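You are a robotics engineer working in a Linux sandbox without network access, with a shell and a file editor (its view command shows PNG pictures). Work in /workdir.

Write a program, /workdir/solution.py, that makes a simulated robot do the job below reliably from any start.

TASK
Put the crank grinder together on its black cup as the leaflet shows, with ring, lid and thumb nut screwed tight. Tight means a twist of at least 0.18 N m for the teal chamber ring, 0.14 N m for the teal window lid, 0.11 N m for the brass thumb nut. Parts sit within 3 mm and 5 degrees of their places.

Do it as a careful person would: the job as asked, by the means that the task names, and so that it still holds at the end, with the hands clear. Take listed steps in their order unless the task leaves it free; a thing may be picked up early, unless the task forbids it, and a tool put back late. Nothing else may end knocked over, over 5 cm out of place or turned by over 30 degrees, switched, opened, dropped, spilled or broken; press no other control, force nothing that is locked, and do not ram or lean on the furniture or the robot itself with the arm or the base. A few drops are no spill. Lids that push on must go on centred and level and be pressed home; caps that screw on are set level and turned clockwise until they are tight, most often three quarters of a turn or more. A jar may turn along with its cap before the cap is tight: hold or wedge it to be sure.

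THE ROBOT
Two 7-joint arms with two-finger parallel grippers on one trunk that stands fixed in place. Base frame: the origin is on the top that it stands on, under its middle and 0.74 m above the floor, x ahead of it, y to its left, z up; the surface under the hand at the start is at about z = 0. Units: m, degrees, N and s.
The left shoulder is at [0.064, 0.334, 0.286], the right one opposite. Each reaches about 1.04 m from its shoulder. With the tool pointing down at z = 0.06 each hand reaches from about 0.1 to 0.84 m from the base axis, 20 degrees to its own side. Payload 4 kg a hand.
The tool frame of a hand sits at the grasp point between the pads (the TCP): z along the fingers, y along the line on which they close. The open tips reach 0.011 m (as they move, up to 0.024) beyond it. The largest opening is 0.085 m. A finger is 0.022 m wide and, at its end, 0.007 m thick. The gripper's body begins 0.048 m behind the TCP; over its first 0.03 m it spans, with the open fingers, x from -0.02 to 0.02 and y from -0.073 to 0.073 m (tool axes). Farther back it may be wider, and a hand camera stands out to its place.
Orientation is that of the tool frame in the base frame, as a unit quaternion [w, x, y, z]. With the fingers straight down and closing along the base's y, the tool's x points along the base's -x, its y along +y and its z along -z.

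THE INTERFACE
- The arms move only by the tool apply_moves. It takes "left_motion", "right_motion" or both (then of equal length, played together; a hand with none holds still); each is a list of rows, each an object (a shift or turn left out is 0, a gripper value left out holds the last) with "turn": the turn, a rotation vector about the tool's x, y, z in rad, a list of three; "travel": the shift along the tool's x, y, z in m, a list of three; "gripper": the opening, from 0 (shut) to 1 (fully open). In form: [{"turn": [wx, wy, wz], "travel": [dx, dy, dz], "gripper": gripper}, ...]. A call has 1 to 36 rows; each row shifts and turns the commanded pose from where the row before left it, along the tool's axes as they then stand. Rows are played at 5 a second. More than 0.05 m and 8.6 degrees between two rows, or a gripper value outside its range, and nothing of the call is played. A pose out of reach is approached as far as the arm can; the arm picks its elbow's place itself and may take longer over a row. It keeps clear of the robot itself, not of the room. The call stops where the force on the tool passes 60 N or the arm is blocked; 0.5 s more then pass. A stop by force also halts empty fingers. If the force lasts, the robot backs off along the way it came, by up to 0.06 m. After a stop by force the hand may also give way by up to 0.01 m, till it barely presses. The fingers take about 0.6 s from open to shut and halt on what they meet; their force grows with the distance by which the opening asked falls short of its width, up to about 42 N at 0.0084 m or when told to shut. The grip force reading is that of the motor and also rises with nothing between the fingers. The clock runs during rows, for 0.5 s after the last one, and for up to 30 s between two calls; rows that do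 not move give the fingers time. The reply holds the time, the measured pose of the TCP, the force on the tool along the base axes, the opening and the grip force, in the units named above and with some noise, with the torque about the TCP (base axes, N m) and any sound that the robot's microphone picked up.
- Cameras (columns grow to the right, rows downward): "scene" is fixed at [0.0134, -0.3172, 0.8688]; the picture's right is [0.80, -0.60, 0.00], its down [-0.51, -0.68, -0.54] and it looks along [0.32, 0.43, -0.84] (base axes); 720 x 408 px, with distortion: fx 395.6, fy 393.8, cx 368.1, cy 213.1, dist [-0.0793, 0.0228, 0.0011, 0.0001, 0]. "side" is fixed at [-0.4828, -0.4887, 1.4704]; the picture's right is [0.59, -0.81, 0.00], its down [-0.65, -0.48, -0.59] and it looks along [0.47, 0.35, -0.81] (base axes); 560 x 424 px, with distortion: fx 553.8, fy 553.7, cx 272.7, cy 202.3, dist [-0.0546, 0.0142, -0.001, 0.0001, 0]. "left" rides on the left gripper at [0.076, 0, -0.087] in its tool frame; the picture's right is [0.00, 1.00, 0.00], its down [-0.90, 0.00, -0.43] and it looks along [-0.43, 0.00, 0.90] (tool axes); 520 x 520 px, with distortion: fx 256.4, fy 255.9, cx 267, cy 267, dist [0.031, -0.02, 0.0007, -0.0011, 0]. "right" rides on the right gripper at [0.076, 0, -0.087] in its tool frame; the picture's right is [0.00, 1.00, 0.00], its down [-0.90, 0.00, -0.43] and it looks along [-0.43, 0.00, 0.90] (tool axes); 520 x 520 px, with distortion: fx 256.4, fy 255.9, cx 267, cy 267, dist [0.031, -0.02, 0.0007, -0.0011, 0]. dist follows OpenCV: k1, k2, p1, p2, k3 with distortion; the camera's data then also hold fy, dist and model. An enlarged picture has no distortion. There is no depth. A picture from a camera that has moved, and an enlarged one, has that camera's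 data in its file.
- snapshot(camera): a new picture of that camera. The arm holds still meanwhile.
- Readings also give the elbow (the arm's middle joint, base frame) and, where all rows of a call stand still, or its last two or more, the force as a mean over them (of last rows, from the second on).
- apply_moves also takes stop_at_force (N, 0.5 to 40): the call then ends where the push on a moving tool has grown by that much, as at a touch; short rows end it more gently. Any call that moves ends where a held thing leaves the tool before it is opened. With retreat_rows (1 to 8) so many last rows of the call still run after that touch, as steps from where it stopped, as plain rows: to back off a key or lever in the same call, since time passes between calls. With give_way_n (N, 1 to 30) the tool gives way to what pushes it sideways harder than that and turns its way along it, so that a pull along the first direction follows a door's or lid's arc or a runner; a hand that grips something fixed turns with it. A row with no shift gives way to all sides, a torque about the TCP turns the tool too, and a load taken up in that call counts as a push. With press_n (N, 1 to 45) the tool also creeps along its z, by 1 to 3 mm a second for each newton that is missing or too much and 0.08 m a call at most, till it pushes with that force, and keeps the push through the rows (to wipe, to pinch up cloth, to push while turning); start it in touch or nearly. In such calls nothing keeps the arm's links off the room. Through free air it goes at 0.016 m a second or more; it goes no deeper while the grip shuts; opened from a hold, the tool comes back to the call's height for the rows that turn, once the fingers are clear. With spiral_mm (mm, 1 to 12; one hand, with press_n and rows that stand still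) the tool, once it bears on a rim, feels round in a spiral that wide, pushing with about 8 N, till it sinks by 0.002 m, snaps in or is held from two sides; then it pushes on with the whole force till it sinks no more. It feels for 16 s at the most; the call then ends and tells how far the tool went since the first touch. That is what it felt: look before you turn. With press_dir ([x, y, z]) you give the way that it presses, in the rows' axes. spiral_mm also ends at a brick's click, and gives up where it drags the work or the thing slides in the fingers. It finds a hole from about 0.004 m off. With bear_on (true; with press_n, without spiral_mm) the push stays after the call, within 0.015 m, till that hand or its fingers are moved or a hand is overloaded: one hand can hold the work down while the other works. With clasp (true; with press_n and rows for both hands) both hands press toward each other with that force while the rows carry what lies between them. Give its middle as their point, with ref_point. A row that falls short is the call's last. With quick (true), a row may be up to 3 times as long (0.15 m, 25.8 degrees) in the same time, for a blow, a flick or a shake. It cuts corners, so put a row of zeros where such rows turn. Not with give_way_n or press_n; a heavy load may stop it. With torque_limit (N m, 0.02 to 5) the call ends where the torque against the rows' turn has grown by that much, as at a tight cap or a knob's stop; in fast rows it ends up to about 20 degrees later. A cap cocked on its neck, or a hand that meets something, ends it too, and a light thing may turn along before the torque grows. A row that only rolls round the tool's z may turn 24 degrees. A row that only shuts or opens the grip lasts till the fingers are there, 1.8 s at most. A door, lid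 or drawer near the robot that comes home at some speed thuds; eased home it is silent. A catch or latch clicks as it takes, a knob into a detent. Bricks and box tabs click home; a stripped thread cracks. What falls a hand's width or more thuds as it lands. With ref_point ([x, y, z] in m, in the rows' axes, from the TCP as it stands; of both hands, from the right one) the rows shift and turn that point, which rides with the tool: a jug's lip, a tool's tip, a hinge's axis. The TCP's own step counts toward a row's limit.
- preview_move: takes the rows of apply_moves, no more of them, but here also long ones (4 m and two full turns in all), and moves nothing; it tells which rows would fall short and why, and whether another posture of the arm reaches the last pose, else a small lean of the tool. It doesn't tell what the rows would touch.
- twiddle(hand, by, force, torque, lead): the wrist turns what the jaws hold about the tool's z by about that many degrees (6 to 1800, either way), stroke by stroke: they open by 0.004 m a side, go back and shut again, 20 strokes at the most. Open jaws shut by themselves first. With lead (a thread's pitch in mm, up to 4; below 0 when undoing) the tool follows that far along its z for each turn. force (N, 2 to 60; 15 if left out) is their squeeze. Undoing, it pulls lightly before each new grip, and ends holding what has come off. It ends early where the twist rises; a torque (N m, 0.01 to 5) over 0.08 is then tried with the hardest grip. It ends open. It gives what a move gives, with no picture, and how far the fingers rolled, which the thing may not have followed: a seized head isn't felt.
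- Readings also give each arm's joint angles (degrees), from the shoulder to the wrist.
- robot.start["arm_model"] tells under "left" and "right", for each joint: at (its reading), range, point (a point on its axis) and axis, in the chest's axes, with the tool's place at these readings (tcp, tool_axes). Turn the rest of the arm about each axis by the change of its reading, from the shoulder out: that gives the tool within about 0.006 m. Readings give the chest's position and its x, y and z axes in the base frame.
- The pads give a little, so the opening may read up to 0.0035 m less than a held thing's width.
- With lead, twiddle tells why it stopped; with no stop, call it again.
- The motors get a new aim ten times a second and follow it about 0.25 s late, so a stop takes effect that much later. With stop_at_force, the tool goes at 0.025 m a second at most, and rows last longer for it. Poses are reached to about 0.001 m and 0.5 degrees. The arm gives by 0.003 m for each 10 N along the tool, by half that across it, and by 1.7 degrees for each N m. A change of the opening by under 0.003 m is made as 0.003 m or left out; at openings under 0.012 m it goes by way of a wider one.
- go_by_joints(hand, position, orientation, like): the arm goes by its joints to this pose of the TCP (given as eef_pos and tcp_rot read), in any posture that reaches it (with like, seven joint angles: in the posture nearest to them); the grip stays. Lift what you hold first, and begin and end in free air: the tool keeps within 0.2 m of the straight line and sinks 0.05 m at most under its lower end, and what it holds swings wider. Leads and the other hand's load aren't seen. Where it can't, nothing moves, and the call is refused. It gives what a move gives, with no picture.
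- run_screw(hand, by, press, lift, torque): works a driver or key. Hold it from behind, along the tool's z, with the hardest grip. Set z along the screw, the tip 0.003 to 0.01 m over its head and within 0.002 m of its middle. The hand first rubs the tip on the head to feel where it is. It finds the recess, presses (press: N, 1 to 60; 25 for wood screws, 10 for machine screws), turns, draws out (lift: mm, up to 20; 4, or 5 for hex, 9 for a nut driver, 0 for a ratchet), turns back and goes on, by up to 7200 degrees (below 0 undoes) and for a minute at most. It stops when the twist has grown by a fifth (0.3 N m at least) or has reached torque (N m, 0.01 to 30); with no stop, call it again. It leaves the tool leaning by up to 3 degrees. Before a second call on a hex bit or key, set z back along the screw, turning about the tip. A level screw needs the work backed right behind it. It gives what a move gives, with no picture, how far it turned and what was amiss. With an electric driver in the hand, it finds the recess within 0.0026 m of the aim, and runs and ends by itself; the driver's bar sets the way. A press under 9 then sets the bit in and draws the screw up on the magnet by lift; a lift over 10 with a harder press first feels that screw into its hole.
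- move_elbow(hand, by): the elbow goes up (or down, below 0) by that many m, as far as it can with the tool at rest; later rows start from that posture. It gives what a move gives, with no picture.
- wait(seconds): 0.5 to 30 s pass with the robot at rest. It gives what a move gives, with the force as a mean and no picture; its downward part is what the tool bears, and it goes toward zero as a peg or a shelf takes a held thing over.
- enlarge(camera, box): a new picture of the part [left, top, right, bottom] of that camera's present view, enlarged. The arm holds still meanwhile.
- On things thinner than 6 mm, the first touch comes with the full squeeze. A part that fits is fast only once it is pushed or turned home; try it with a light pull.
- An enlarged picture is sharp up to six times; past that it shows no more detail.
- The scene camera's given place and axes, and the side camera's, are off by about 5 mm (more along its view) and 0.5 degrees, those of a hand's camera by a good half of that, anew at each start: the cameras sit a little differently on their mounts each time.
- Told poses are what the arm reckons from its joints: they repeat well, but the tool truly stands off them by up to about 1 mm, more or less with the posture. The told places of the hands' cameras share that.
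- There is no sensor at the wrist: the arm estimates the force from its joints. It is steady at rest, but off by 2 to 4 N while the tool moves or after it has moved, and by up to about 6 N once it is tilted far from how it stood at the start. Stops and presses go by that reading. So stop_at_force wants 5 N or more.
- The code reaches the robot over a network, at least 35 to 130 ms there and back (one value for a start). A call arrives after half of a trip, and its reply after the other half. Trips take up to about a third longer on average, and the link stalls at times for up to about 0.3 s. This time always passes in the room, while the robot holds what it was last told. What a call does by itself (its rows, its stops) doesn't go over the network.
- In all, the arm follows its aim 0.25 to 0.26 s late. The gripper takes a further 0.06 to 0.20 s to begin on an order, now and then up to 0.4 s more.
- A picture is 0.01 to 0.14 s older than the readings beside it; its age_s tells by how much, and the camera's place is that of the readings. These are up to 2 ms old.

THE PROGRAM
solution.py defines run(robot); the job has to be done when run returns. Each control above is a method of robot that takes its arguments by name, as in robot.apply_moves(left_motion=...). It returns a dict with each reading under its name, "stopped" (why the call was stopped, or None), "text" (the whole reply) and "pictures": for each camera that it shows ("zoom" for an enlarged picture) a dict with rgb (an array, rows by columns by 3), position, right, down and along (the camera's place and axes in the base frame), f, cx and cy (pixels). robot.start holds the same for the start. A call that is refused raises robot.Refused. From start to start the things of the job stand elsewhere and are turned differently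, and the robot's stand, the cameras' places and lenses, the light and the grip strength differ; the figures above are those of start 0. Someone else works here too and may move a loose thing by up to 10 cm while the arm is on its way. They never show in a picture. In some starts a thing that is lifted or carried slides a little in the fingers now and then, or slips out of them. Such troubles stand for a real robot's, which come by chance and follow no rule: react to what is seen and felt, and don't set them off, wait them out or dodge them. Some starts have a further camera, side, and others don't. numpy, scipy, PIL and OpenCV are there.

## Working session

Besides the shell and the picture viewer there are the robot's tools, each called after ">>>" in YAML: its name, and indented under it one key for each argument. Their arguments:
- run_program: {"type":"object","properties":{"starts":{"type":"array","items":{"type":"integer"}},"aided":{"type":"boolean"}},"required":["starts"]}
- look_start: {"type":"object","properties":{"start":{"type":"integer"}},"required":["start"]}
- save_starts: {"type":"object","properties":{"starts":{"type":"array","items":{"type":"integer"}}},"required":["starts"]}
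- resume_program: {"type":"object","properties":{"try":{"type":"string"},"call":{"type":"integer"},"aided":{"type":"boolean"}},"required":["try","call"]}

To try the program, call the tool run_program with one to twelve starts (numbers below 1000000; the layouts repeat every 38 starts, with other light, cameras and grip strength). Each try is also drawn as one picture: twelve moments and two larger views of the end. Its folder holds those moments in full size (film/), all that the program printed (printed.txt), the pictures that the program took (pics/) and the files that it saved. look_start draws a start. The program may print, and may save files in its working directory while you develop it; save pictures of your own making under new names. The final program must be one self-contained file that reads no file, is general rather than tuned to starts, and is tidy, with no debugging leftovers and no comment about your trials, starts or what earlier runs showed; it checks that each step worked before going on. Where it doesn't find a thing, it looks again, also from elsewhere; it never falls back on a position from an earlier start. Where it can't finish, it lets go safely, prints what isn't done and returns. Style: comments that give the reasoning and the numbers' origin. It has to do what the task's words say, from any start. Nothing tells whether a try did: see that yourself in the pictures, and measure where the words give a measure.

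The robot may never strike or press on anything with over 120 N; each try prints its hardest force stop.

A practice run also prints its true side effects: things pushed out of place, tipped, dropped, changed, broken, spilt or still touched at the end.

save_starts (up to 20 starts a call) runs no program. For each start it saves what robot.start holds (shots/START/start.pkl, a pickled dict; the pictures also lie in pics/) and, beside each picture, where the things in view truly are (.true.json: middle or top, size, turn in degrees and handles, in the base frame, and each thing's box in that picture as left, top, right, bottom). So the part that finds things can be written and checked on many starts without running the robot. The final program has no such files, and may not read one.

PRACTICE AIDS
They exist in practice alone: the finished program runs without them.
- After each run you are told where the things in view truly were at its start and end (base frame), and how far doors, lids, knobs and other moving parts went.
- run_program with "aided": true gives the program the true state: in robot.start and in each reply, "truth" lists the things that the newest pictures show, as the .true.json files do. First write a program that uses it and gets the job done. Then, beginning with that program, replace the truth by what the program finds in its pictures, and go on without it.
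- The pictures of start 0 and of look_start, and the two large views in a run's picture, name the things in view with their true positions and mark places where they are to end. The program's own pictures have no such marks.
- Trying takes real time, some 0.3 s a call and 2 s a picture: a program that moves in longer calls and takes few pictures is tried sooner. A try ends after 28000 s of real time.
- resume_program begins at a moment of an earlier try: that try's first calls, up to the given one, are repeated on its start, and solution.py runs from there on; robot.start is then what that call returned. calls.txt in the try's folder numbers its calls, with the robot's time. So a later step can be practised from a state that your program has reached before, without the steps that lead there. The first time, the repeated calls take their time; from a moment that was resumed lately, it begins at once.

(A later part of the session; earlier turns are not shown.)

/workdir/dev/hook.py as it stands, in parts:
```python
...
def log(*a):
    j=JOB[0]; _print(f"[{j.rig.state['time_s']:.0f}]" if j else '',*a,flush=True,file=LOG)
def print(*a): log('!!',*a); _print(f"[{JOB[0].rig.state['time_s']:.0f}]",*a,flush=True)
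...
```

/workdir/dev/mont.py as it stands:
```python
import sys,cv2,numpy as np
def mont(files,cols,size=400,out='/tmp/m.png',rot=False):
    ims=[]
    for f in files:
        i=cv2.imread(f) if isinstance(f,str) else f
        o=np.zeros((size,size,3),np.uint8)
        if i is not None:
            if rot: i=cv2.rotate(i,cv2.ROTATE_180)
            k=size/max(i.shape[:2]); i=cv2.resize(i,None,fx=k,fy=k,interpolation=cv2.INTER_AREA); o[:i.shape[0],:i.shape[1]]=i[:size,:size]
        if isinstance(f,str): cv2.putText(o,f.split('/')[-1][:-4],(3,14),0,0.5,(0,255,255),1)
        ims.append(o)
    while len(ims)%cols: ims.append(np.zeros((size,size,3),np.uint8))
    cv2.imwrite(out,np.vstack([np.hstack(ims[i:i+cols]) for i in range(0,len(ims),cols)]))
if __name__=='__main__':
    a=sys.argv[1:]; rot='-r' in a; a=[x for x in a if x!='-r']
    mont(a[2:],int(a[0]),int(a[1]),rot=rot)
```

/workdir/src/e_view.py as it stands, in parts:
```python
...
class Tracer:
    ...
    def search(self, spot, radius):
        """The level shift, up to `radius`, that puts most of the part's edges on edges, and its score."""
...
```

>>> run_program:
  starts: [2,13,16,21,29,39,65,0]
  aided: true

```text
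start 2: the program ran to its end; ended at 1574 s after 943 calls; force stops 0; side effects: none; picture: runs/037_start2/film.png
truly, at the start (base frame, m): black catch cup middle [0.128, 0.06, 0.011], turned 165.0 degrees; gold sifting screen middle [0.025, 0.227, 0.006], turned 115.0 degrees; red toothed plate middle [0.318, -0.248, 0.008], turned -106.0 degrees; purple rotor middle [0.112, -0.055, 0.021], turned 72.0 degrees; grinder crank middle [0.324, -0.143, 0.015], turned 7.0 degrees; teal chamber ring middle [0.365, 0.118, 0.017], turned -145.0 degrees; teal window lid middle [0.235, 0.268, 0.011], turned 167.0 degrees; brass thumb nut middle [0.28, 0.182, 0.006], turned -23.0 degrees; leaflet middle [0.556, 0.042, 0.133], turned -93.0 degrees; stock carton middle [0.25, 0.48, 0.045], turned -93.0 degrees
truly, at the end (base frame, m): black catch cup middle [0.35, 0.014, 0.011], turned -98.0 degrees; gold sifting screen middle [0.35, 0.014, 0.023], turned -157.0 degrees; red toothed plate middle [0.349, 0.014, 0.053], turned -104.0 degrees; purple rotor middle [0.349, 0.014, 0.073], turned -102.0 degrees; grinder crank middle [0.345, -0.006, 0.089], turned -104.0 degrees; teal chamber ring middle [0.35, 0.014, 0.033], turned -3.0 degrees; teal window lid middle [0.35, 0.014, 0.056], turned -90.0 degrees; brass thumb nut middle [0.349, 0.014, 0.088], turned 39.0 degrees; stock carton middle [0.25, 0.48, 0.045], turned -93.0 degrees; stock carton middle [0.25, -0.52, 0.045], turned -87.0 degrees
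[70] Calibrating on the lid failed: this is not the lid.
[207] At the cup: the part has slipped out of the fingers.
[308] At the screen: the part has slipped out of the fingers.
[672] At the rotor: the part has slipped out of the fingers.
[995] At the crank: the part has slipped out of the fingers.
[1065] At the crank: the part has slipped out of the fingers.
[1574] The grinder is assembled and its three threads are tight.
[1574] END calls 943 real 2420 cpu 159

start 13: the program ran to its end; ended at 1139 s after 690 calls; force stops 0; side effects: none; picture: runs/037_start13/film.png
truly, at the start (base frame, m): black catch cup middle [0.165, 0.259, 0.011], turned -101.0 degrees; gold sifting screen middle [-0.097, 0.251, 0.006], turned -25.0 degrees; red toothed plate middle [0.186, -0.191, 0.008], turned 23.0 degrees; purple rotor middle [0.317, 0.124, 0.021], turned 19.0 degrees; grinder crank middle [0.201, 0.068, 0.015], turned 110.0 degrees; teal chamber ring middle [0.314, -0.006, 0.017], turned 20.0 degrees; teal window lid middle [0.056, 0.126, 0.011], turned 105.0 degrees; brass thumb nut middle [0.453, 0.061, 0.006], turned -107.0 degrees; leaflet middle [0.394, 0.331, 0.133], turned -45.0 degrees; stock carton middle [0.509, -0.226, 0.045], turned -42.0 degrees
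truly, at the end (base frame, m): black catch cup middle [0.417, -0.045, 0.011], turned 132.0 degrees; gold sifting screen middle [0.418, -0.045, 0.023], turned 2.0 degrees; red toothed plate middle [0.417, -0.046, 0.053], turned 116.0 degrees; purple rotor middle [0.417, -0.046, 0.073], turned -165.0 degrees; grinder crank middle [0.397, -0.053, 0.089], turned -161.0 degrees; teal chamber ring middle [0.417, -0.045, 0.033], turned -43.0 degrees; teal window lid middle [0.417, -0.045, 0.056], turned -38.0 degrees; brass thumb nut middle [0.417, -0.046, 0.088], turned 20.0 degrees; leaflet middle [0.394, 0.331, 0.133], turned -45.0 degrees
[64] Calibrating on the lid failed: this is not the lid.
[1140] The grinder is assembled and its three threads are tight.
[1140] END calls 690 real 1942 cpu 54

start 16: the program ran to its end; ended at 1739 s after 987 calls; force stops 0; side effects: none; picture: runs/037_start16/film.png
truly, at the start (base frame, m): black catch cup middle [0.354, 0.24, 0.011], turned -176.0 degrees; gold sifting screen middle [0.275, 0.298, 0.006], turned -9.0 degrees; red toothed plate middle [0.315, -0.051, 0.008], turned -13.0 degrees; purple rotor middle [0.409, 0.059, 0.021], turned 111.0 degrees; grinder crank middle [0.24, -0.271, 0.015], turned -175.0 degrees; teal chamber ring middle [0.189, 0.103, 0.017], turned 82.0 degrees; teal window lid middle [0.155, 0.307, 0.011], turned -174.0 degrees; brass thumb nut middle [0.105, -0.087, 0.006], turned -11.0 degrees; leaflet middle [0.59, 0.175, 0.133], turned -85.0 degrees; stock carton middle [0.3, 0.63, 0.045], turned -93.0 degrees; stock carton middle [0.3, -0.37, 0.045], turned -87.0 degrees
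truly, at the end (base frame, m): black catch cup middle [0.366, 0.246, 0.011], turned 107.0 degrees; gold sifting screen middle [0.365, 0.245, 0.023], turned -51.0 degrees; red toothed plate middle [0.366, 0.246, 0.053], turned -121.0 degrees; purple rotor middle [0.366, 0.246, 0.073], turned 1.0 degrees; grinder crank middle [0.366, 0.226, 0.089], turned -91.0 degrees; teal chamber ring middle [0.366, 0.246, 0.033], turned -143.0 degrees; teal window lid middle [0.366, 0.246, 0.056], turned -179.0 degrees; brass thumb nut middle [0.366, 0.246, 0.088], turned 49.0 degrees; stock carton middle [0.3, -0.37, 0.045], turned -87.0 degrees; stock carton middle [0.3, 0.63, 0.045], turned -93.0 degrees
[316] At the screen: the screen does not go on.
[962] At the crank: the part has slipped out of the fingers.
[1033] At the crank: the part has slipped out of the fingers.
[1254] At the nut: the part has slipped out of the fingers.
[1739] The grinder is assembled and its three threads are tight.
[1739] END calls 985 real 2759 cpu 184

start 21: the program ran to its end; ended at 1083 s after 678 calls; force stops 0; side effects: none; picture: runs/037_start21/film.png
truly, at the start (base frame, m): black catch cup middle [0.324, 0.22, 0.011], turned 176.0 degrees; gold sifting screen middle [0.158, 0.341, 0.006], turned 119.0 degrees; red toothed plate middle [0.263, -0.122, 0.008], turned 145.0 degrees; purple rotor middle [0.208, 0.21, 0.021], turned -80.0 degrees; grinder crank middle [0.316, 0.014, 0.015], turned 62.0 degrees; teal chamber ring middle [0.376, -0.237, 0.017], turned -8.0 degrees; teal window lid middle [0.346, 0.113, 0.011], turned -104.0 degrees; brass thumb nut middle [0.253, 0.139, 0.006], turned 78.0 degrees; leaflet middle [0.529, -0.016, 0.133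], turned -91.0 degrees; stock carton middle [0.25, 0.48, 0.045], turned -93.0 degrees
truly, at the end (base frame, m): black catch cup middle [0.331, 0.222, 0.011], turned 85.0 degrees; gold sifting screen middle [0.331, 0.222, 0.023], turned -125.0 degrees; red toothed plate middle [0.331, 0.222, 0.053], turned -158.0 degrees; purple rotor middle [0.332, 0.222, 0.073], turned 9.0 degrees; grinder crank middle [0.335, 0.202, 0.089], turned -82.0 degrees; teal chamber ring middle [0.331, 0.222, 0.033], turned -30.0 degrees; teal window lid middle [0.331, 0.222, 0.056], turned -32.0 degrees; brass thumb nut middle [0.332, 0.222, 0.088], turned -51.0 degrees; stock carton middle [0.25, 0.48, 0.045], turned -93.0 degrees; stock carton middle [0.25, -0.52, 0.045], turned -87.0 degrees
[96] Calibrating on the plate failed: this is not the plate.
[105] Calibrating on the ring failed: this is not the ring.
[109] Calibrating on the lid failed: this is not the lid.
[1083] The grinder is assembled and its three threads are tight.
[1083] END calls 678 real 1834 cpu 54

start 29: the program ran to its end; ended at 1423 s after 860 calls; force stops 0; side effects: none; picture: runs/037_start29/film.png
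truly, at the start (base frame, m): black catch cup middle [0.107, -0.004, 0.011], turned -5.0 degrees; gold sifting screen middle [0.519, 0.138, 0.006], turned -53.0 degrees; red toothed plate middle [0.269, -0.038, 0.008], turned -171.0 degrees; purple rotor middle [0.15, -0.116, 0.021], turned 117.0 degrees; grinder crank middle [0.227, -0.11, 0.015], turned -2.0 degrees; teal chamber ring middle [0.226, -0.47, 0.017], turned -109.0 degrees; teal window lid middle [0.24, 0.13, 0.011], turned 0.0 degrees; brass thumb nut middle [0.15, -0.519, 0.006], turned 68.0 degrees; leaflet middle [0.508, -0.278, 0.133], turned -102.0 degrees; stock carton middle [0.3, 0.33, 0.045], turned -93.0 degrees
truly, at the end (base frame, m): black catch cup middle [0.392, 0.028, 0.011], turned -17.0 degrees; gold sifting screen middle [0.392, 0.028, 0.023], turned 172.0 degrees; red toothed plate middle [0.392, 0.028, 0.053], turned -28.0 degrees; purple rotor middle [0.392, 0.027, 0.073], turned 15.0 degrees; grinder crank middle [0.373, 0.022, 0.089], turned -164.0 degrees; teal chamber ring middle [0.392, 0.028, 0.033], turned -73.0 degrees; teal window lid middle [0.392, 0.028, 0.056], turned -147.0 degrees; brass thumb nut middle [0.392, 0.027, 0.088], turned -110.0 degrees; leaflet middle [0.508, -0.278, 0.133], turned -102.0 degrees; stock carton middle [0.3, 0.33, 0.045], turned -93.0 degrees; stock carton middle [0.3, -0.67, 0.045], turned -87.0 degrees; orange name card middle [0.359, 0.75, 0.063], turned -90.0 degrees; green name card middle [0.321, 0.75, 0.063], turned -90.0 degrees; purple name card middle [0.283, 0.75, 0.063], turned -90.0 degrees
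[66] Calibrating on the ring failed: this is not the ring.
[529] At the plate: the part has slipped out of the fingers.
[634] At the lid: the part has slipped out of the fingers.
[898] At the crank: the part has slipped out of the fingers.
[1423] The grinder is assembled and its three threads are tight.
[1423] END calls 860 real 2210 cpu 127

start 39: the program ran to its end; ended at 1290 s after 786 calls; force stops 0; side effects: none; picture: runs/037_start39/film.png
truly, at the start (base frame, m): black catch cup middle [0.201, 0.228, 0.011], turned 36.0 degrees; gold sifting screen middle [0.405, 0.109, 0.006], turned -18.0 degrees; red toothed plate middle [0.14, -0.061, 0.008], turned -154.0 degrees; purple rotor middle [0.174, 0.361, 0.021], turned 45.0 degrees; grinder crank middle [0.222, -0.207, 0.015], turned 15.0 degrees; teal chamber ring middle [0.317, -0.242, 0.017], turned 114.0 degrees; teal window lid middle [0.275, 0.056, 0.011], turned 172.0 degrees; brass thumb nut middle [0.47, 0.279, 0.006], turned -107.0 degrees; leaflet middle [0.653, 0.077, 0.133], turned -92.0 degrees; stock carton middle [0.35, 0.58, 0.045], turned -93.0 degrees; stock carton middle [0.35, -0.42, 0.045], turned -87.0 degrees
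truly, at the end (base frame, m): black catch cup middle [0.354, -0.069, 0.011], turned 63.0 degrees; gold sifting screen middle [0.354, -0.068, 0.023], turned 119.0 degrees; red toothed plate middle [0.354, -0.069, 0.053], turned -75.0 degrees; purple rotor middle [0.355, -0.068, 0.073], turned -49.0 degrees; grinder crank middle [0.341, -0.054, 0.089], turned 132.0 degrees; teal chamber ring middle [0.354, -0.069, 0.033], turned 160.0 degrees; teal window lid middle [0.354, -0.069, 0.056], turned -10.0 degrees; brass thumb nut middle [0.355, -0.068, 0.088], turned -148.0 degrees; stock carton middle [0.35, -0.42, 0.045], turned -87.0 degrees; stock carton middle [0.35, 0.58, 0.045], turned -93.0 degrees
[516] At the rotor: the part has slipped out of the fingers.
[1290] The grinder is assembled and its three threads are tight.
[1290] END calls 786 real 2114 cpu 69

start 65: the program ran to its end; ended at 1275 s after 743 calls; force stops 0; side effects: none; picture: runs/037_start65/film.png
truly, at the start (base frame, m): black catch cup middle [0.301, 0.188, 0.011], turned 50.0 degrees; gold sifting screen middle [0.178, -0.019, 0.006], turned 98.0 degrees; red toothed plate middle [0.235, -0.141, 0.008], turned 139.0 degrees; purple rotor middle [-0.028, 0.252, 0.021], turned -30.0 degrees; grinder crank middle [0.139, -0.227, 0.015], turned 85.0 degrees; teal chamber ring middle [0.127, 0.096, 0.017], turned 124.0 degrees; teal window lid middle [0.204, 0.266, 0.011], turned -172.0 degrees; brass thumb nut middle [0.056, -0.214, 0.006], turned -159.0 degrees; leaflet middle [0.498, 0.106, 0.133], turned -91.0 degrees
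truly, at the end (base frame, m): black catch cup middle [0.31, 0.183, 0.011], turned -47.0 degrees; gold sifting screen middle [0.31, 0.183, 0.023], turned -179.0 degrees; red toothed plate middle [0.311, 0.183, 0.053], turned -172.0 degrees; purple rotor middle [0.311, 0.183, 0.073], turned -87.0 degrees; grinder crank middle [0.312, 0.163, 0.089], turned -89.0 degrees; teal chamber ring middle [0.31, 0.183, 0.033], turned 55.0 degrees; teal window lid middle [0.31, 0.183, 0.056], turned -42.0 degrees; brass thumb nut middle [0.311, 0.183, 0.088], turned -167.0 degrees; stock carton middle [0.2, -0.47, 0.045], turned -87.0 degrees; stock carton middle [0.2, 0.53, 0.045], turned -93.0 degrees
[446] At the plate: the part has slipped out of the fingers.
[795] At the crank: the part has slipped out of the fingers.
[902] At the nut: the part has slipped out of the fingers.
[1275] The grinder is assembled and its three threads are tight.
[1275] END calls 743 real 1956 cpu 107

start 0: the program ran to its end; ended at 1196 s after 721 calls; force stops 0; side effects: none; picture: runs/037_start0/film.png
truly, at the start (base frame, m): black catch cup middle [0.354, 0.243, 0.011], turned -9.0 degrees; gold sifting screen middle [0.383, 0.421, 0.006], turned -52.0 degrees; red toothed plate middle [0.413, -0.121, 0.008], turned -172.0 degrees; purple rotor middle [0.274, 0.189, 0.021], turned 47.0 degrees; grinder crank middle [0.19, -0.154, 0.015], turned 22.0 degrees; teal chamber ring middle [0.238, -0.024, 0.017], turned 103.0 degrees; teal window lid middle [0.352, 0.076, 0.011], turned -58.0 degrees; brass thumb nut middle [0.242, 0.075, 0.006], turned -39.0 degrees; leaflet middle [0.596, 0.135, 0.133], turned -95.0 degrees; stock carton middle [0.3, 0.63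, 0.045], turned -93.0 degrees; stock carton middle [0.3, -0.37, 0.045], turned -87.0 degrees
truly, at the end (base frame, m): black catch cup middle [0.356, 0.247, 0.011], turned -2.0 degrees; gold sifting screen middle [0.356, 0.248, 0.023], turned -84.0 degrees; red toothed plate middle [0.356, 0.248, 0.053], turned -6.0 degrees; purple rotor middle [0.356, 0.248, 0.073], turned -76.0 degrees; grinder crank middle [0.36, 0.228, 0.089], turned -79.0 degrees; teal chamber ring middle [0.356, 0.247, 0.033], turned 150.0 degrees; teal window lid middle [0.356, 0.247, 0.056], turned 126.0 degrees; brass thumb nut middle [0.356, 0.248, 0.088], turned -97.0 degrees; stock carton middle [0.3, -0.37, 0.045], turned -87.0 degrees; stock carton middle [0.3, 0.63, 0.045], turned -93.0 degrees
[70] Calibrating on the ring failed: this is not the ring.
[532] At the lid: the part has slipped out of the fingers.
[1196] The grinder is assembled and its three threads are tight.
[1196] END calls 721 real 1944 cpu 62
```

```bash
cd /workdir
for n in 2 39 13 16; do echo "== $n"; sed -n '/## tighten_nut/,$p' runs/037_start$n/log.txt | grep -E "wind|truth|gap .*N" | sed -E 's/\([^)]*\)//g; s/t[0-9.]+z[0-9.]+//g' | cut -c1-120; done
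```

```text
== 2
[1445]   gap right 14.9 N 21.8 True
[1451]   gap left 20.0 N 21.9 True
[1456]   truth nuty84 cranky-100 rotory-95
[1465]   wind 0.10 0.14 0.14 0.17 0.17 0.14 0.09 0.08 0.15  
[1465]   truth nuty74 cranky-104 rotory-99
[1472]   gap left 20.0 N 21.8 True
[1472]   truth nuty77 cranky-101 rotory-96
[1480]   wind 0.04 0.06 0.10 0.17 0.19 0.14 0.06 0.06 0.12  
[1480]   truth nuty72 cranky-104 rotory-100
[1487]   gap left 20.0 N 21.9 True
[1487]   truth nuty75 cranky-101 rotory-97
[1496]   wind 0.06 0.02 0.07 0.09 0.12 0.15 0.17 0.16 0.10  
[1496]   truth nuty57 cranky-105 rotory-101
[1503]   gap left 19.7 N 21.1 True
[1503]   truth nuty60 cranky-102 rotory-99
[1511]   wind 0.10 0.11 0.15 0.17 0.14 0.12 0.06 0.03 0.09  
[1511]   truth nuty42 cranky-106 rotory-103
[1518]   gap left 20.0 N 22.0 True
[1518]   truth nuty44 cranky-103 rotory-100
[1527]   wind 0.06 0.01 0.05 0.11 0.17 0.13 0.07 -0.03 0.03  
[1527]   truth nuty40 cranky-105 rotory-103
[1534]   gap left 20.0 N 22.2 True
[1534]   truth nuty42 cranky-103 rotory-101
[1542]   wind 0.08 0.05 0.05 0.10 0.15 0.17 0.12 0.07 0.02  
[1542]   truth nuty39 cranky-104 rotory-102
== 39
[1133]   gap left 19.6 N 21.3 True
[1156]   gap right 14.7 N 21.5 True
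[1162]   gap left 19.6 N 22.0 True
[1167]   truth nuty-63 cranky139 rotory-37
[1176]   wind 0.03 0.04 0.04 0.06 0.09 0.14 0.16 0.20 0.20  
[1176]   truth nuty-102 cranky135 rotory-42
[1183]   gap left 19.6 N 21.8 True
[1183]   truth nuty-99 cranky138 rotory-39
[1192]   wind 0.05 0.12 0.17 0.21 0.17 0.12 0.07 0.10 0.16  
[1192]   truth nuty-106 cranky133 rotory-44
[1198]   gap left 20.0 N 22.2 True
[1198]   truth nuty-103 cranky137 rotory-41
[1207]   wind 0.06 0.05 0.09 0.10 0.12 0.14 0.15 0.16 0.18  
[1207]   truth nuty-135 cranky131 rotory-47
[1215]   gap left 20.0 N 21.9 True
[1215]   truth nuty-132 cranky134 rotory-45
[1224]   wind 0.07 0.08 0.13 0.18 0.20 0.21 0.16 0.08 0.09  
[1224]   truth nuty-140 cranky132 rotory-47
[1231]   gap left 20.0 N 22.1 True
[1231]   truth nuty-139 cranky133 rotory-46
[1240]   wind 0.10 0.09 0.08 0.11 0.16 0.21 0.16 0.13 0.04  
[1240]   truth nuty-142 cranky132 rotory-48
[1246]   gap left 20.0 N 21.3 True
[1246]   truth nuty-142 cranky133 rotory-47
[1255]   wind 0.10 0.11 0.10 0.09 0.13 0.18 0.21 0.15 0.10  
[1255]   truth nuty-149 cranky130 rotory-51
== 13
[1040]   gap right 20.0 N 30.0 True
[1060]   gap right 20.0 N 29.2 True
[1072]   gap left 14.8 N 29.8 True
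[1079]   gap right 20.0 N 30.1 True
[1083]   truth nuty69 cranky-155 rotory-153
[1092]   wind 0.02 0.10 0.08 0.06 0.05 0.08 0.08 0.12 0.14  
[1092]   truth nuty44 cranky-158 rotory-162
[1099]   gap right 20.0 N 30.2 True
[1099]   truth nuty47 cranky-156 rotory-159
[1108]   wind 0.05 0.06 0.08 0.10 0.12 0.15 0.18 0.21 0.24  
[1108]   truth nuty17 cranky-164 rotory-168
== 16
[1612]   gap left 20.0 N 42.8 True
[1635]   gap left 20.0 N 42.9 True
[1654]   gap right 14.9 N 42.8 True
[1661]   gap left 19.6 N 42.4 True
[1666]   truth nuty135 cranky-76 rotory17
[1676]   wind 0.03 0.04 0.03 0.03 0.06 0.08 0.13 0.13 0.17  
[1676]   truth nuty92 cranky-83 rotory10
[1683]   gap left 20.0 N 42.7 True
[1683]   truth nuty98 cranky-77 rotory16
[1692]   wind 0.06 0.10 0.11 0.12 0.14 0.17 0.18 0.21 0.22  
[1692]   truth nuty62 cranky-89 rotory4
[1700]   gap left 20.0 N 43.1 True
[1700]   truth nuty67 cranky-83 rotory10
[1708]   wind 0.06 0.07 0.09 0.15 0.19 0.19 0.23  
[1708]   truth nuty44 cranky-97 rotory-5
```

View /workdir/runs/037_start2/film.png

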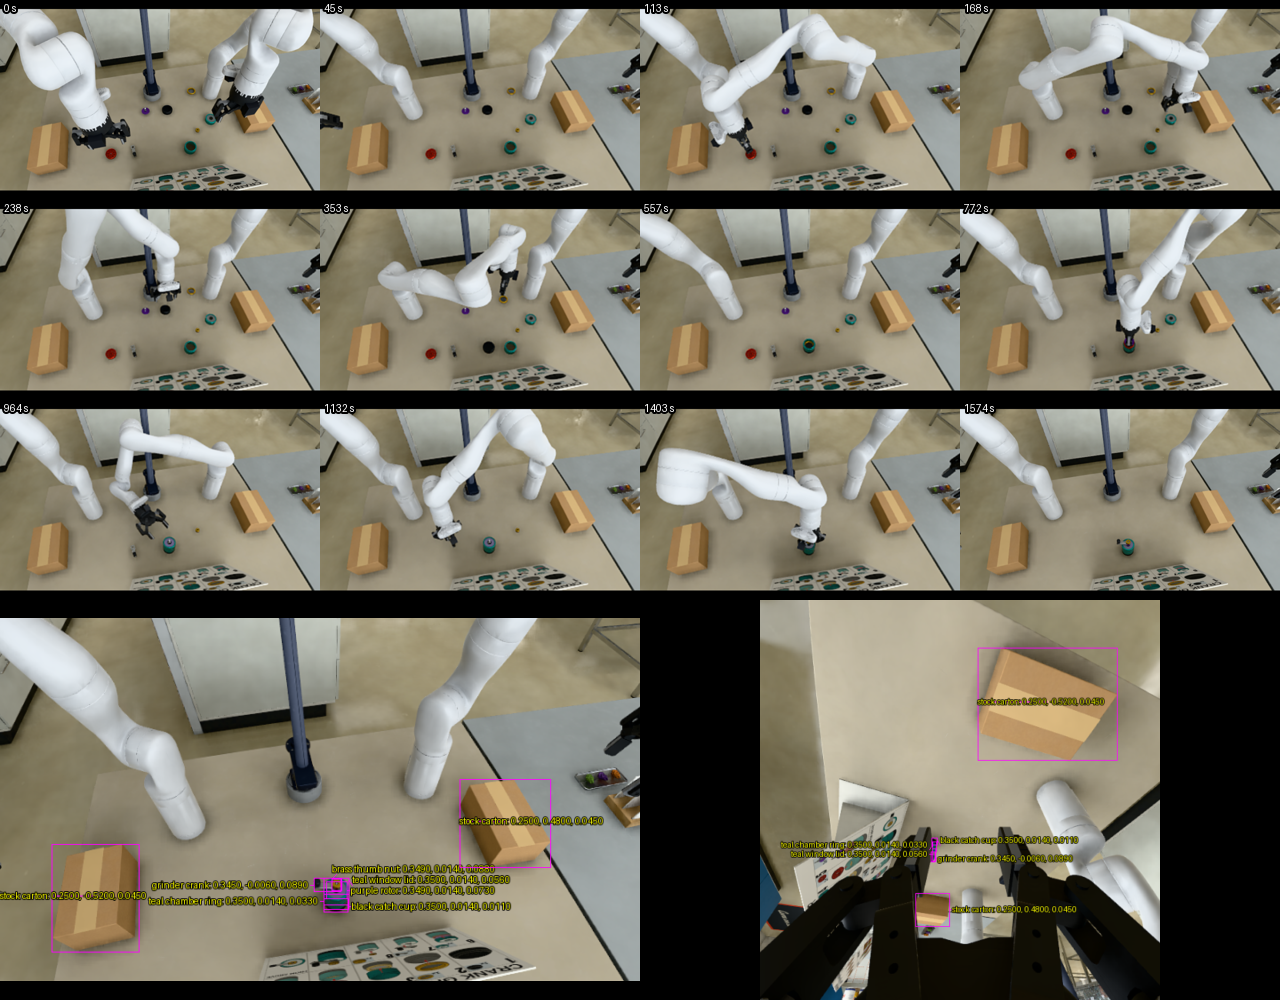

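```bash
cd /workdir && sed -n '/## tighten_nut/,$p' runs/037_start2/log.txt | head -22 | grep -v "^ *gaps" | cut -c1-170; echo; sed -n "/## put_on \['screen/,/## put_on \['ring/p" runs/037_start16/log.txt | cut -c1-150 | head -48
```

```text
[1408] ## tighten_nut [] call 789
[1432]   go right [  0.326  -0.098   0.101  80.208  83.713 -14.848] q [-19  77   0 139  94 -80  36]
[1438]   go left [  0.348   0.017   0.136 110.11    0.066   0.094] q [  62   28   20  106  -12   48 -145]
[1438]  fit v117_lid l su 0.61 at [348.6  18.   44.6] tilt 0.0 true-err [ 0.6 -0.  -0.4] t0
[1438]  fit v118_crank l su 0.68 at [347.8  18.3  74.8] tilt 0.6 true-err [0.5 0.8 0.8] t0 dyaw -0.0
[1441]   go left [  0.35    0.018   0.136 109.95    0.066   0.094] q [  61   28   20  106  -13   48 -145]
[1445]   gap right 14.9 N 21.8 True
[1447]  fit v119_nut l su 0.79 at [348.4  17.6  82.4] tilt 0.0 true-err [ 0.4 -0.4  0.4] t0
[1451]   gap left 20.0 N 21.9 True
[1451]   top height 0.1 nut(0.347, 0.018, 0.088)y67t0z0.082 crank(0.342, -0.002, 0.089)y-107t0z0.074 rotor(0.347, 0.018, 0.073)y-101t0z0.052
[1456]   truth nut(0.347, 0.018, 0.088)y84t0z0.082 crank(0.344, -0.003, 0.089)y-100t0z0.074 rotor(0.347, 0.018, 0.073)y-95t0z0.052
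[1465]   wind 0.10 0.14 0.14 0.17 0.17 0.14 0.09 0.08 0.15  
[1465]   truth nut(0.349, 0.018, 0.088)y74t0z0.082 crank(0.344, -0.002, 0.089)y-104t0z0.074 rotor(0.349, 0.018, 0.073)y-99t0z0.052
[1468]  fit v120_nut l su 0.84 at [349.   17.3  82.5] tilt 0.0 true-err [-0.  -0.7  0.5] t0
[1472]   gap left 20.0 N 21.8 True
[1472]   top height 0.2 nut(0.348, 0.017, 0.088)y77t1z0.082 crank(0.344, -0.003, 0.089)y-101t1z0.074 rotor(0.348, 0.018, 0.073)y-96t1z0.052
[1472]   truth nut(0.348, 0.017, 0.088)y77t1z0.082 crank(0.344, -0.003, 0.089)y-101t1z0.074 rotor(0.348, 0.018, 0.073)y-96t1z0.052
[1480]   wind 0.04 0.06 0.10 0.17 0.19 0.14 0.06 0.06 0.12  
[1480]   truth nut(0.349, 0.017, 0.088)y72t0z0.082 crank(0.344, -0.003, 0.089)y-104t0z0.074 rotor(0.349, 0.017, 0.073)y-100t0z0.052
[1484]  fit v121_nut l su 0.81 at [349.3  16.8  82.3] tilt 0.0 true-err [ 0.3 -0.2  0.3] t0

[230] ## put_on ['screen'] call 142
[230] # pick ['screen']
[241]   go right [ 0.275  0.299  0.079  0.     0.    -0.   ] q [ 65  62 -19  48  17  72 -79]
[241]  fit v038_screen r su 0.92 at [275.  298.2  -0.1] tilt 0.0 true-err [-0.   0.2 -0.1] t0
[248]   gap right 48.4 N 42.6 True
[254]   go right [  0.418   0.192   0.074 142.659   0.145   0.072] q [ 38  64 -47  59  43  72  64]
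[255]  fit v039_cup r su 0.92 at [354.7 240.4  -0.2] tilt 0.0 true-err [ 0.7  0.4 -0.2] t0
[255]  fit v040_screen r su 0.96 at [409.5 197.4  66.1] tilt 0.1 true-err [0.5 0.4 0.1] t0
[258]   lower from [-0.1  0.  41.7] miss [-0.1  0.  -0.2]
[265]    stopped: stopped in row 29 (right hand): the force on the tool changed by as much as was asked; the commanded call 160
[266]    stopped: stopped in row 5 (right hand): the force on the tool changed by as much as was asked; the commanded  call 161
[266]   lowered [-0.   0.   4.7] tilt 0 F [1.0, -0.5, 1.1]
[270]  fit v041_cup r su 0.92 at [355.4 241.1  -0.1] tilt 0.0 true-err [ 0.4  1.1 -0.1] t0
[270]  fit v042_screen r su 0.97 at [409.6 198.   67.4] tilt 0.3 true-err [0.6 1.  0.4] t1
[273]   lower from [ 0.8 -0.4 43.7] miss [ 0.8 -0.4  0.5]
[280]    stopped: stopped in row 29 (right hand): the force on the tool changed by as much as was asked; the commanded call 168
[281]    stopped: stopped in row 5 (right hand): the force on the tool changed by as much as was asked; the commanded  call 169
[281]   lowered [0.3 0.2 5.1] tilt 0 F [-0.4, -1.1, 3.3]
[286]  fit v043_cup r su 0.93 at [355.7 241.7   0.1] tilt 0.0 true-err [0.7 0.7 0.1] t0
[286]  fit v044_screen r su 0.98 at [410.4 197.7  66.2] tilt 0.1 true-err [0.4 0.7 0.2] t0
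[289]   lower from [ 0.2 -0.5 41.8] miss [ 0.2 -0.5 -0.2]
[295]    stopped: stopped in row 29 (right hand): the force on the tool changed by as much as was asked; the commanded call 176
[297]    stopped: stopped in row 4 (right hand): the force on the tool changed by as much as was asked; the commanded  call 177
[297]   lowered [ 0.4 -0.3  4.9] tilt 0 F [-1.1, 0.2, 1.9]
[301]  fit v045_cup r su 0.93 at [355.7 241.6  -0.2] tilt 0.0 true-err [ 0.7  0.6 -0.2] t0
[301]  fit v046_screen r su 0.95 at [410. 198.  67.] tilt 0.4 true-err [1. 1. 0.] t0
[304]   lower from [-0.2  0.3 42.5] miss [-0.2  0.3 -0.3]
[311]    stopped: stopped in row 29 (right hand): the force on the tool changed by as much as was asked; the commanded call 184
[312]    stopped: stopped in row 5 (right hand): the force on the tool changed by as much as was asked; the commanded  call 185
[312]   lowered [-0.1  0.4  4.8] tilt 0 F [-0.7, -1.2, 2.7]
[316] !! At the screen: the screen does not go on.
[316] ## recover ['screen'] call 187
[316] # let_go []
[319] # put_aside ['right']
[319]  fit v047_screen r su 0.98 at [409.7 197.   70.8] tilt 0.3 true-err [0.7 1.  0.8] t0
[322]   go right [  0.301   0.059   0.062 180.      0.229  -0.   ] q [ 26  52 -54 102  51  54  78]
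[322]  fit v048_screen r su 0.93 at [299.9  59.8  46.5] tilt 0.3 true-err [-0.1  0.8 -0.5] t0
[324]   lower from [-0.5 -0.1 11. ] miss [-0.5 -0.1 -1. ]
[326]    stopped: stopped in row 7 (right hand): the force on the tool changed by as much as was asked; the commanded  call 195
[327]    stopped: stopped in row 4 (right hand): the force on the tool changed by as much as was asked; the commanded  call 196
[327]   lowered [0.2 0.4 5.8] tilt 0 F [0.5, -1.2, 2.3]
[342] # locate ['screen']
[346]   go left [ 0.3    0.06   0.3    0.115 -0.115  0.229] q [ 26  10 -26  98   4  73 -53]
[346] # examine ['screen', [0.298, 0.061, 0.0]]
[348]   go left [ 0.298  0.062  0.107  0.115  0.    -0.115] q [ 33  26 -20 119  14  38 -63]
[354]   go left [  0.298   0.062   0.107 180.     -0.115  -0.   ] q [  4  45 -69 118  52  56  79]
[358]   go left [   0.277    0.025    0.098 -120.146   21.647  -12.597] q [ 44  44 -41 104  46  71  12]
[358]  lying x050_screen su 0.89 at [298.   59.9   7.6] tilt 2 cpu 9 true screen(0.298, 0.06, 0.006)y169t0z0.0
```

```bash
cd /workdir && sed -n '1,/mount right/p' runs/037_start21/log.txt | grep -E "fit|!!|mount" | cut -c1-130; sed -n '/^def candidates/,/^def find_c/p' src/h_survey.py | head -60
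```

```text
[63]  fit v009_lid r su 0.92 at [346.5 112.9  -6.7] tilt 0.0 true-err [ 0.5 -0.1 -6.7] t0
[68]  fit v010_lid r su 0.91 at [345.8 114.   -6.2] tilt 0.0 true-err [-0.2  1.  -6.2] t0
[70]  fit v011_lid r su 0.86 at [345.2 114.1  -6.4] tilt 0.0 true-err [-0.8  1.1 -6.4] t0
[74]  fit v012_lid r su 0.90 at [345.  112.8  -6.6] tilt 0.0 true-err [-1.  -0.2 -6.6] t0
[74] mount right [-0.2 -0.3 -6.2 -5.5 -3.2 -0.1]
def candidates(part, overviews, furniture, floor=0.0, known=(), upright=True):
    """Places of the part's patches, best first: those on which the pictures agree."""
    patches = [overview.patches(part, furniture, floor, known, upright) for overview in overviews]
    rated = []
    for point in np.concatenate(patches):
        near = [found[norm(found - point) < 0.022] for found in patches]
        middle = np.concatenate(near).mean(0)
        against = sum(len(found) == 0 and o.sees(middle + (floor + part.patch[2]) * UP, furniture) for found, o in zip(near, overviews))
        rated.append((sum(len(found) > 0 for found in near) - 0.7 * against, middle))
    places = []
    for _, point in sorted(rated, key=lambda pair: -pair[0]):
        if all(norm(point - place) > 0.025 for place in places):
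            places.append(point)
    return places
```

```bash
cd /workdir && sed -n '/mount right/,/mount left/p' runs/037_start21/log.txt | grep -E "fit|!!|mount" | cut -c1-130; for d in runs/037_*; do grep -h -E "^\[[0-9]+\] mount" $d/log.txt | cut -d' ' -f2- | tr '\n' ' '; echo; done; echo low supports; grep -h " fit " runs/037_*/log.txt | awk '$6<0.72 {print $3,$6}' | sed -E 's/^v[0-9]+_//' | sort | awk '{a[$1]=a[$1]" "$2} END{for(k in a) print k":"a[k]}'
```

```text
[74] mount right [-0.2 -0.3 -6.2 -5.5 -3.2 -0.1]
[92]  fit v013_plate l su 0.93 at [ 264.6 -117.2   -3.1] tilt 0.0 true-err [ 1.6  4.8 -3.1] t0
[96]  fit v014_plate l su 0.57 at [ 256.8 -120.6   -9.7] tilt 0.0 true-err [-6.2  1.4 -9.7] t0
[96] !! Calibrating on the plate failed: this is not the plate.
[100]  fit v015_ring l su 0.83 at [ 377.9 -232.1   -3.6] tilt 0.0 true-err [ 1.9  4.9 -3.6] t0
[105]  fit v016_ring l su 0.49 at [ 370.1 -235.5  -10.3] tilt 0.0 true-err [ -5.9   1.5 -10.3] t0
[105] !! Calibrating on the ring failed: this is not the ring.
[109]  fit v017_lid l su 0.49 at [ 377.7 -232.2    3. ] tilt 0.0 true-err [  31.7 -345.2    3. ] t0
[109] !! Calibrating on the lid failed: this is not the lid.
[113]  fit v018_lid l su 0.89 at [350.9 115.8  -3.9] tilt 0.0 true-err [ 4.9  2.8 -3.9] t0
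[117]  fit v019_lid l su 0.87 at [341.3 116.9  -4. ] tilt 0.0 true-err [-4.7  3.9 -4. ] t0
[120]  fit v020_lid l su 0.90 at [340.7 117.3  -3.9] tilt 0.0 true-err [-5.3  4.3 -3.9] t0
[124]  fit v021_lid l su 0.92 at [341.1 107.6  -3.9] tilt 0.0 true-err [-4.9 -5.4 -3.9] t0
[124] mount left [ 4.1 -3.7 -4.   5.6  0.6  3.9]
mount right [-1.7  2.2 -1.   1.3 -1.9 -1.2] mount left [-3.   1.4  1.1 -0.7 -1.2 -1. ] 
mount right [-0.5  2.   0.1 -4.5 -2.2 -0.9] mount left [ 2.5 -0.3 -1.6 -2.7  2.7  2.4] 
mount right [-1.3  0.2  4.1 -4.5 -8.2  4.6] mount left [-2.6 -1.1  3.3 -1.3 -3.   2.6] 
mount right [ 1.1 -0.3 -3.4 -6.1 -1.1 -2.9] mount left [ 2.5 -0.  -3.7 -4.7 -5.3 -8.3] 
mount right [-0.2 -0.3 -6.2 -5.5 -3.2 -0.1] mount left [ 4.1 -3.7 -4.   5.6  0.6  3.9] 
mount right [ 4.4 -2.1 -5.  -6.2 -4.3 -4.6] mount left [ 2.3  1.4  0.  -0.7 -1.1  6.9] 
mount right [ 3.5  0.3 -2.5 -0.5 -3.1 -3.4] mount left [ 1.9  4.9 -6.5  2.7 -5.5 -1. ] 
mount right [-0.1  1.3  3.9  5.3  4.1  4.7] mount left [ 0.8  1.2 -6.5 -3.2 -1.1 -1.6] 
low supports
rotor: 0.66 0.67 0.68 0.69
screen: 0.04 0.71
nut: 0.18 0.25 0.27 0.28 0.30 0.32 0.35 0.38 0.40 0.46 0.54 0.64 0.66 0.67 0.68 0.70
lid: 0.44 0.49 0.52 0.60 0.61 0.61 0.62 0.63 0.63 0.63 0.64 0.64 0.64 0.64 0.66 0.66 0.66 0.67 0.67 0.67 0.67 0.67 0.68 0.68 0.68 0.69
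plate: 0.57
ring: 0.00 0.30 0.30 0.31 0.33 0.35 0.45 0.48 0.49
crank: 0.26 0.38 0.44 0.51 0.56 0.57 0.58 0.59 0.60 0.60 0.61 0.61 0.62 0.63 0.64 0.64 0.67 0.67 0.67 0.67 0.67 0.68 0.68 0.69 0.70 0.71 0.71
```

```bash
cd /workdir && cat > dev/low.py <<'EOF'
import sys,re,glob,numpy as np
lim=float(sys.argv[2]) if len(sys.argv)>2 else .72
out={}
for d in sorted(glob.glob(sys.argv[1])):
    ctx=''; sub=''
    for l in open(d+'/log.txt'):
        if ' ## ' in l: ctx=' '.join(l.split()[2:4]).replace("['",'').replace("']",'').replace('[]',''); sub=''
        m=re.search(r'fit (v\d+)_(\w+) \w su ([\d.]+) .*?(?:true-err \[(.*?)\]|$)',l)
        if m and float(m[3])<lim:
            e=np.abs(np.array(m[4].split(),float)).max() if m[4] else 0
            if e<3 : out.setdefault((m[2],ctx),[]).append(f"{d.split('start')[1]}/{m[1][1:]}:{m[3][2:]}")
for k,v in sorted(out.items()): print(*k,' '.join(v[:12]))
EOF
python3 dev/low.py 'runs/037_*'
```

```text
crank put_on crank 29/098:51
crank tighten_nut  0/101:67 0/104:68 0/108:67 13/090:67 13/093:71 13/096:69 13/100:62 16/145:67 16/148:67 16/153:61 2/118:68 2/126:56
lid put_on nut 0/086:69 13/075:67 2/103:68 21/085:64 29/110:68 39/080:67 65/090:67
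lid tighten_nut  0/100:62 0/103:66 13/089:60 13/092:66 13/095:66 16/141:67 16/144:68 16/147:63 2/117:61 21/099:63 21/102:64 29/124:67
nut  0/026:28 16/025:27
nut put_on nut 29/106:67 29/107:64 29/108:66
nut tighten_nut  16/146:70
rotor put_on rotor 21/066:67
screen put_on ring 21/049:71
```

```bash
cd /workdir && grep -h -B3 -A3 -E "v098_crank|v10[678]_nut" runs/037_start29/log.txt | cut -c1-140 | head -28; grep -h -B1 -A2 "v066_rotor" runs/037_start21/log.txt | cut -c1-140; grep -h -B2 -A3 "v026_nut" runs/037_start0/log.txt | cut -c1-140; python3 dev/mont.py 4 300 runs/037_start29/v098_crank.png runs/037_start29/v107_nut.png runs/037_start21/v066_rotor.png runs/037_start2/v126_crank.png
```

```text
[958] ## put_on ['crank'] call 580
[958] # pick ['crank']
[964]   go left [ 0.207 -0.106  0.08   5.731  0.229  0.011] q [  48   43  -37  100   33   48 -106]
[964]  fit v098_crank l su 0.51 at [ 206.4 -103.6    0.2] tilt 0.0 true-err [-0.1  0.1  0.2] t0 dyaw 2.5
[964] # locate ['crank']
[967]   go left [ 0.206 -0.105  0.3    0.229  0.115 -0.229] q [ 42  28 -48  80  21  81 -90]
[967] # examine ['crank', [0.248, -0.102, 0.0]]
--
[1038]  fit v105_nut r su 0.93 at [ 150.1 -519.     0. ] tilt 0.0 true-err [ 0.1 -0.   0. ] t0
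[1044]   gap right 19.5 N 27.3 True
[1046] # put_aside ['right']
[1046]  fit v106_nut r su 0.67 at [ 150.5 -517.6   48. ] tilt 1.1 true-err [ 0.5  0.4 -0. ] t0
[1056]   go right [ 0.266 -0.021  0.073 -0.23  -0.207 11.251] q [ 20  42 -44 111  27  46 -78]
[1056]  fit v107_nut r su 0.64 at [260.3 -21.2  44.5] tilt 0.7 true-err [-1.7 -0.2 -0.5] t1
[1056]  fit v108_nut r su 0.66 at [261.6 -21.2  45.6] tilt 0.3 true-err [-0.4 -0.2  0.6] t1
[1059]   lower from [ 0.9 -0.  11.5] miss [ 0.9 -0.  -0.5]
[1062]    stopped: stopped in row 10 (right hand): the force on the tool changed by as much as was asked; the commanded call 633
[1062]   lowered [0.2 0.3 0.2] tilt 0 F [0.8, 0.9, 0.1]
[504]  fit v065_plate r su 0.94 at [324.6 220.5  45.4] tilt 0.0 true-err [-0.4 -0.5  0.4] t0
[504]  fit v066_rotor r su 0.67 at [394.1 225.   73.6] tilt 0.8 true-err [ 0.1 -1.   0.6] t0
[506]   lower from [-0.1 -0.3 13.3] miss [-0.1 -0.3 -0.8]
[509]   lowered [-0.2  0.2  0.2] tilt 0 F [-1.7, -0.4, 1.6]
[176] # locate ['nut', '.']
[187]   go right [0.246 0.08  0.107 0.115 0.114 0.229] q [ 46  37 -30 102  23  48 -86]
[187]  fit v026_nut r su 0.28 at [242.7  74.    0.1] tilt 0.0 true-err [ 0.7 -1.   0.1] t0
[194]   go right [   0.241   -0.014    0.108 -160.19     0.226    0.039] q [ 13  55 -81 117  61  68  79]
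[194]  fit v027_nut r su 0.35 at [237.6  -2.6   0.7] tilt 0.0 true-err [ -4.4 -77.6   0.7] t0
[238]   go right [ 0.242  0.077  0.107 -0.     0.344 -0.115] q [ 47  36 -27 103  22  47 -85]
```

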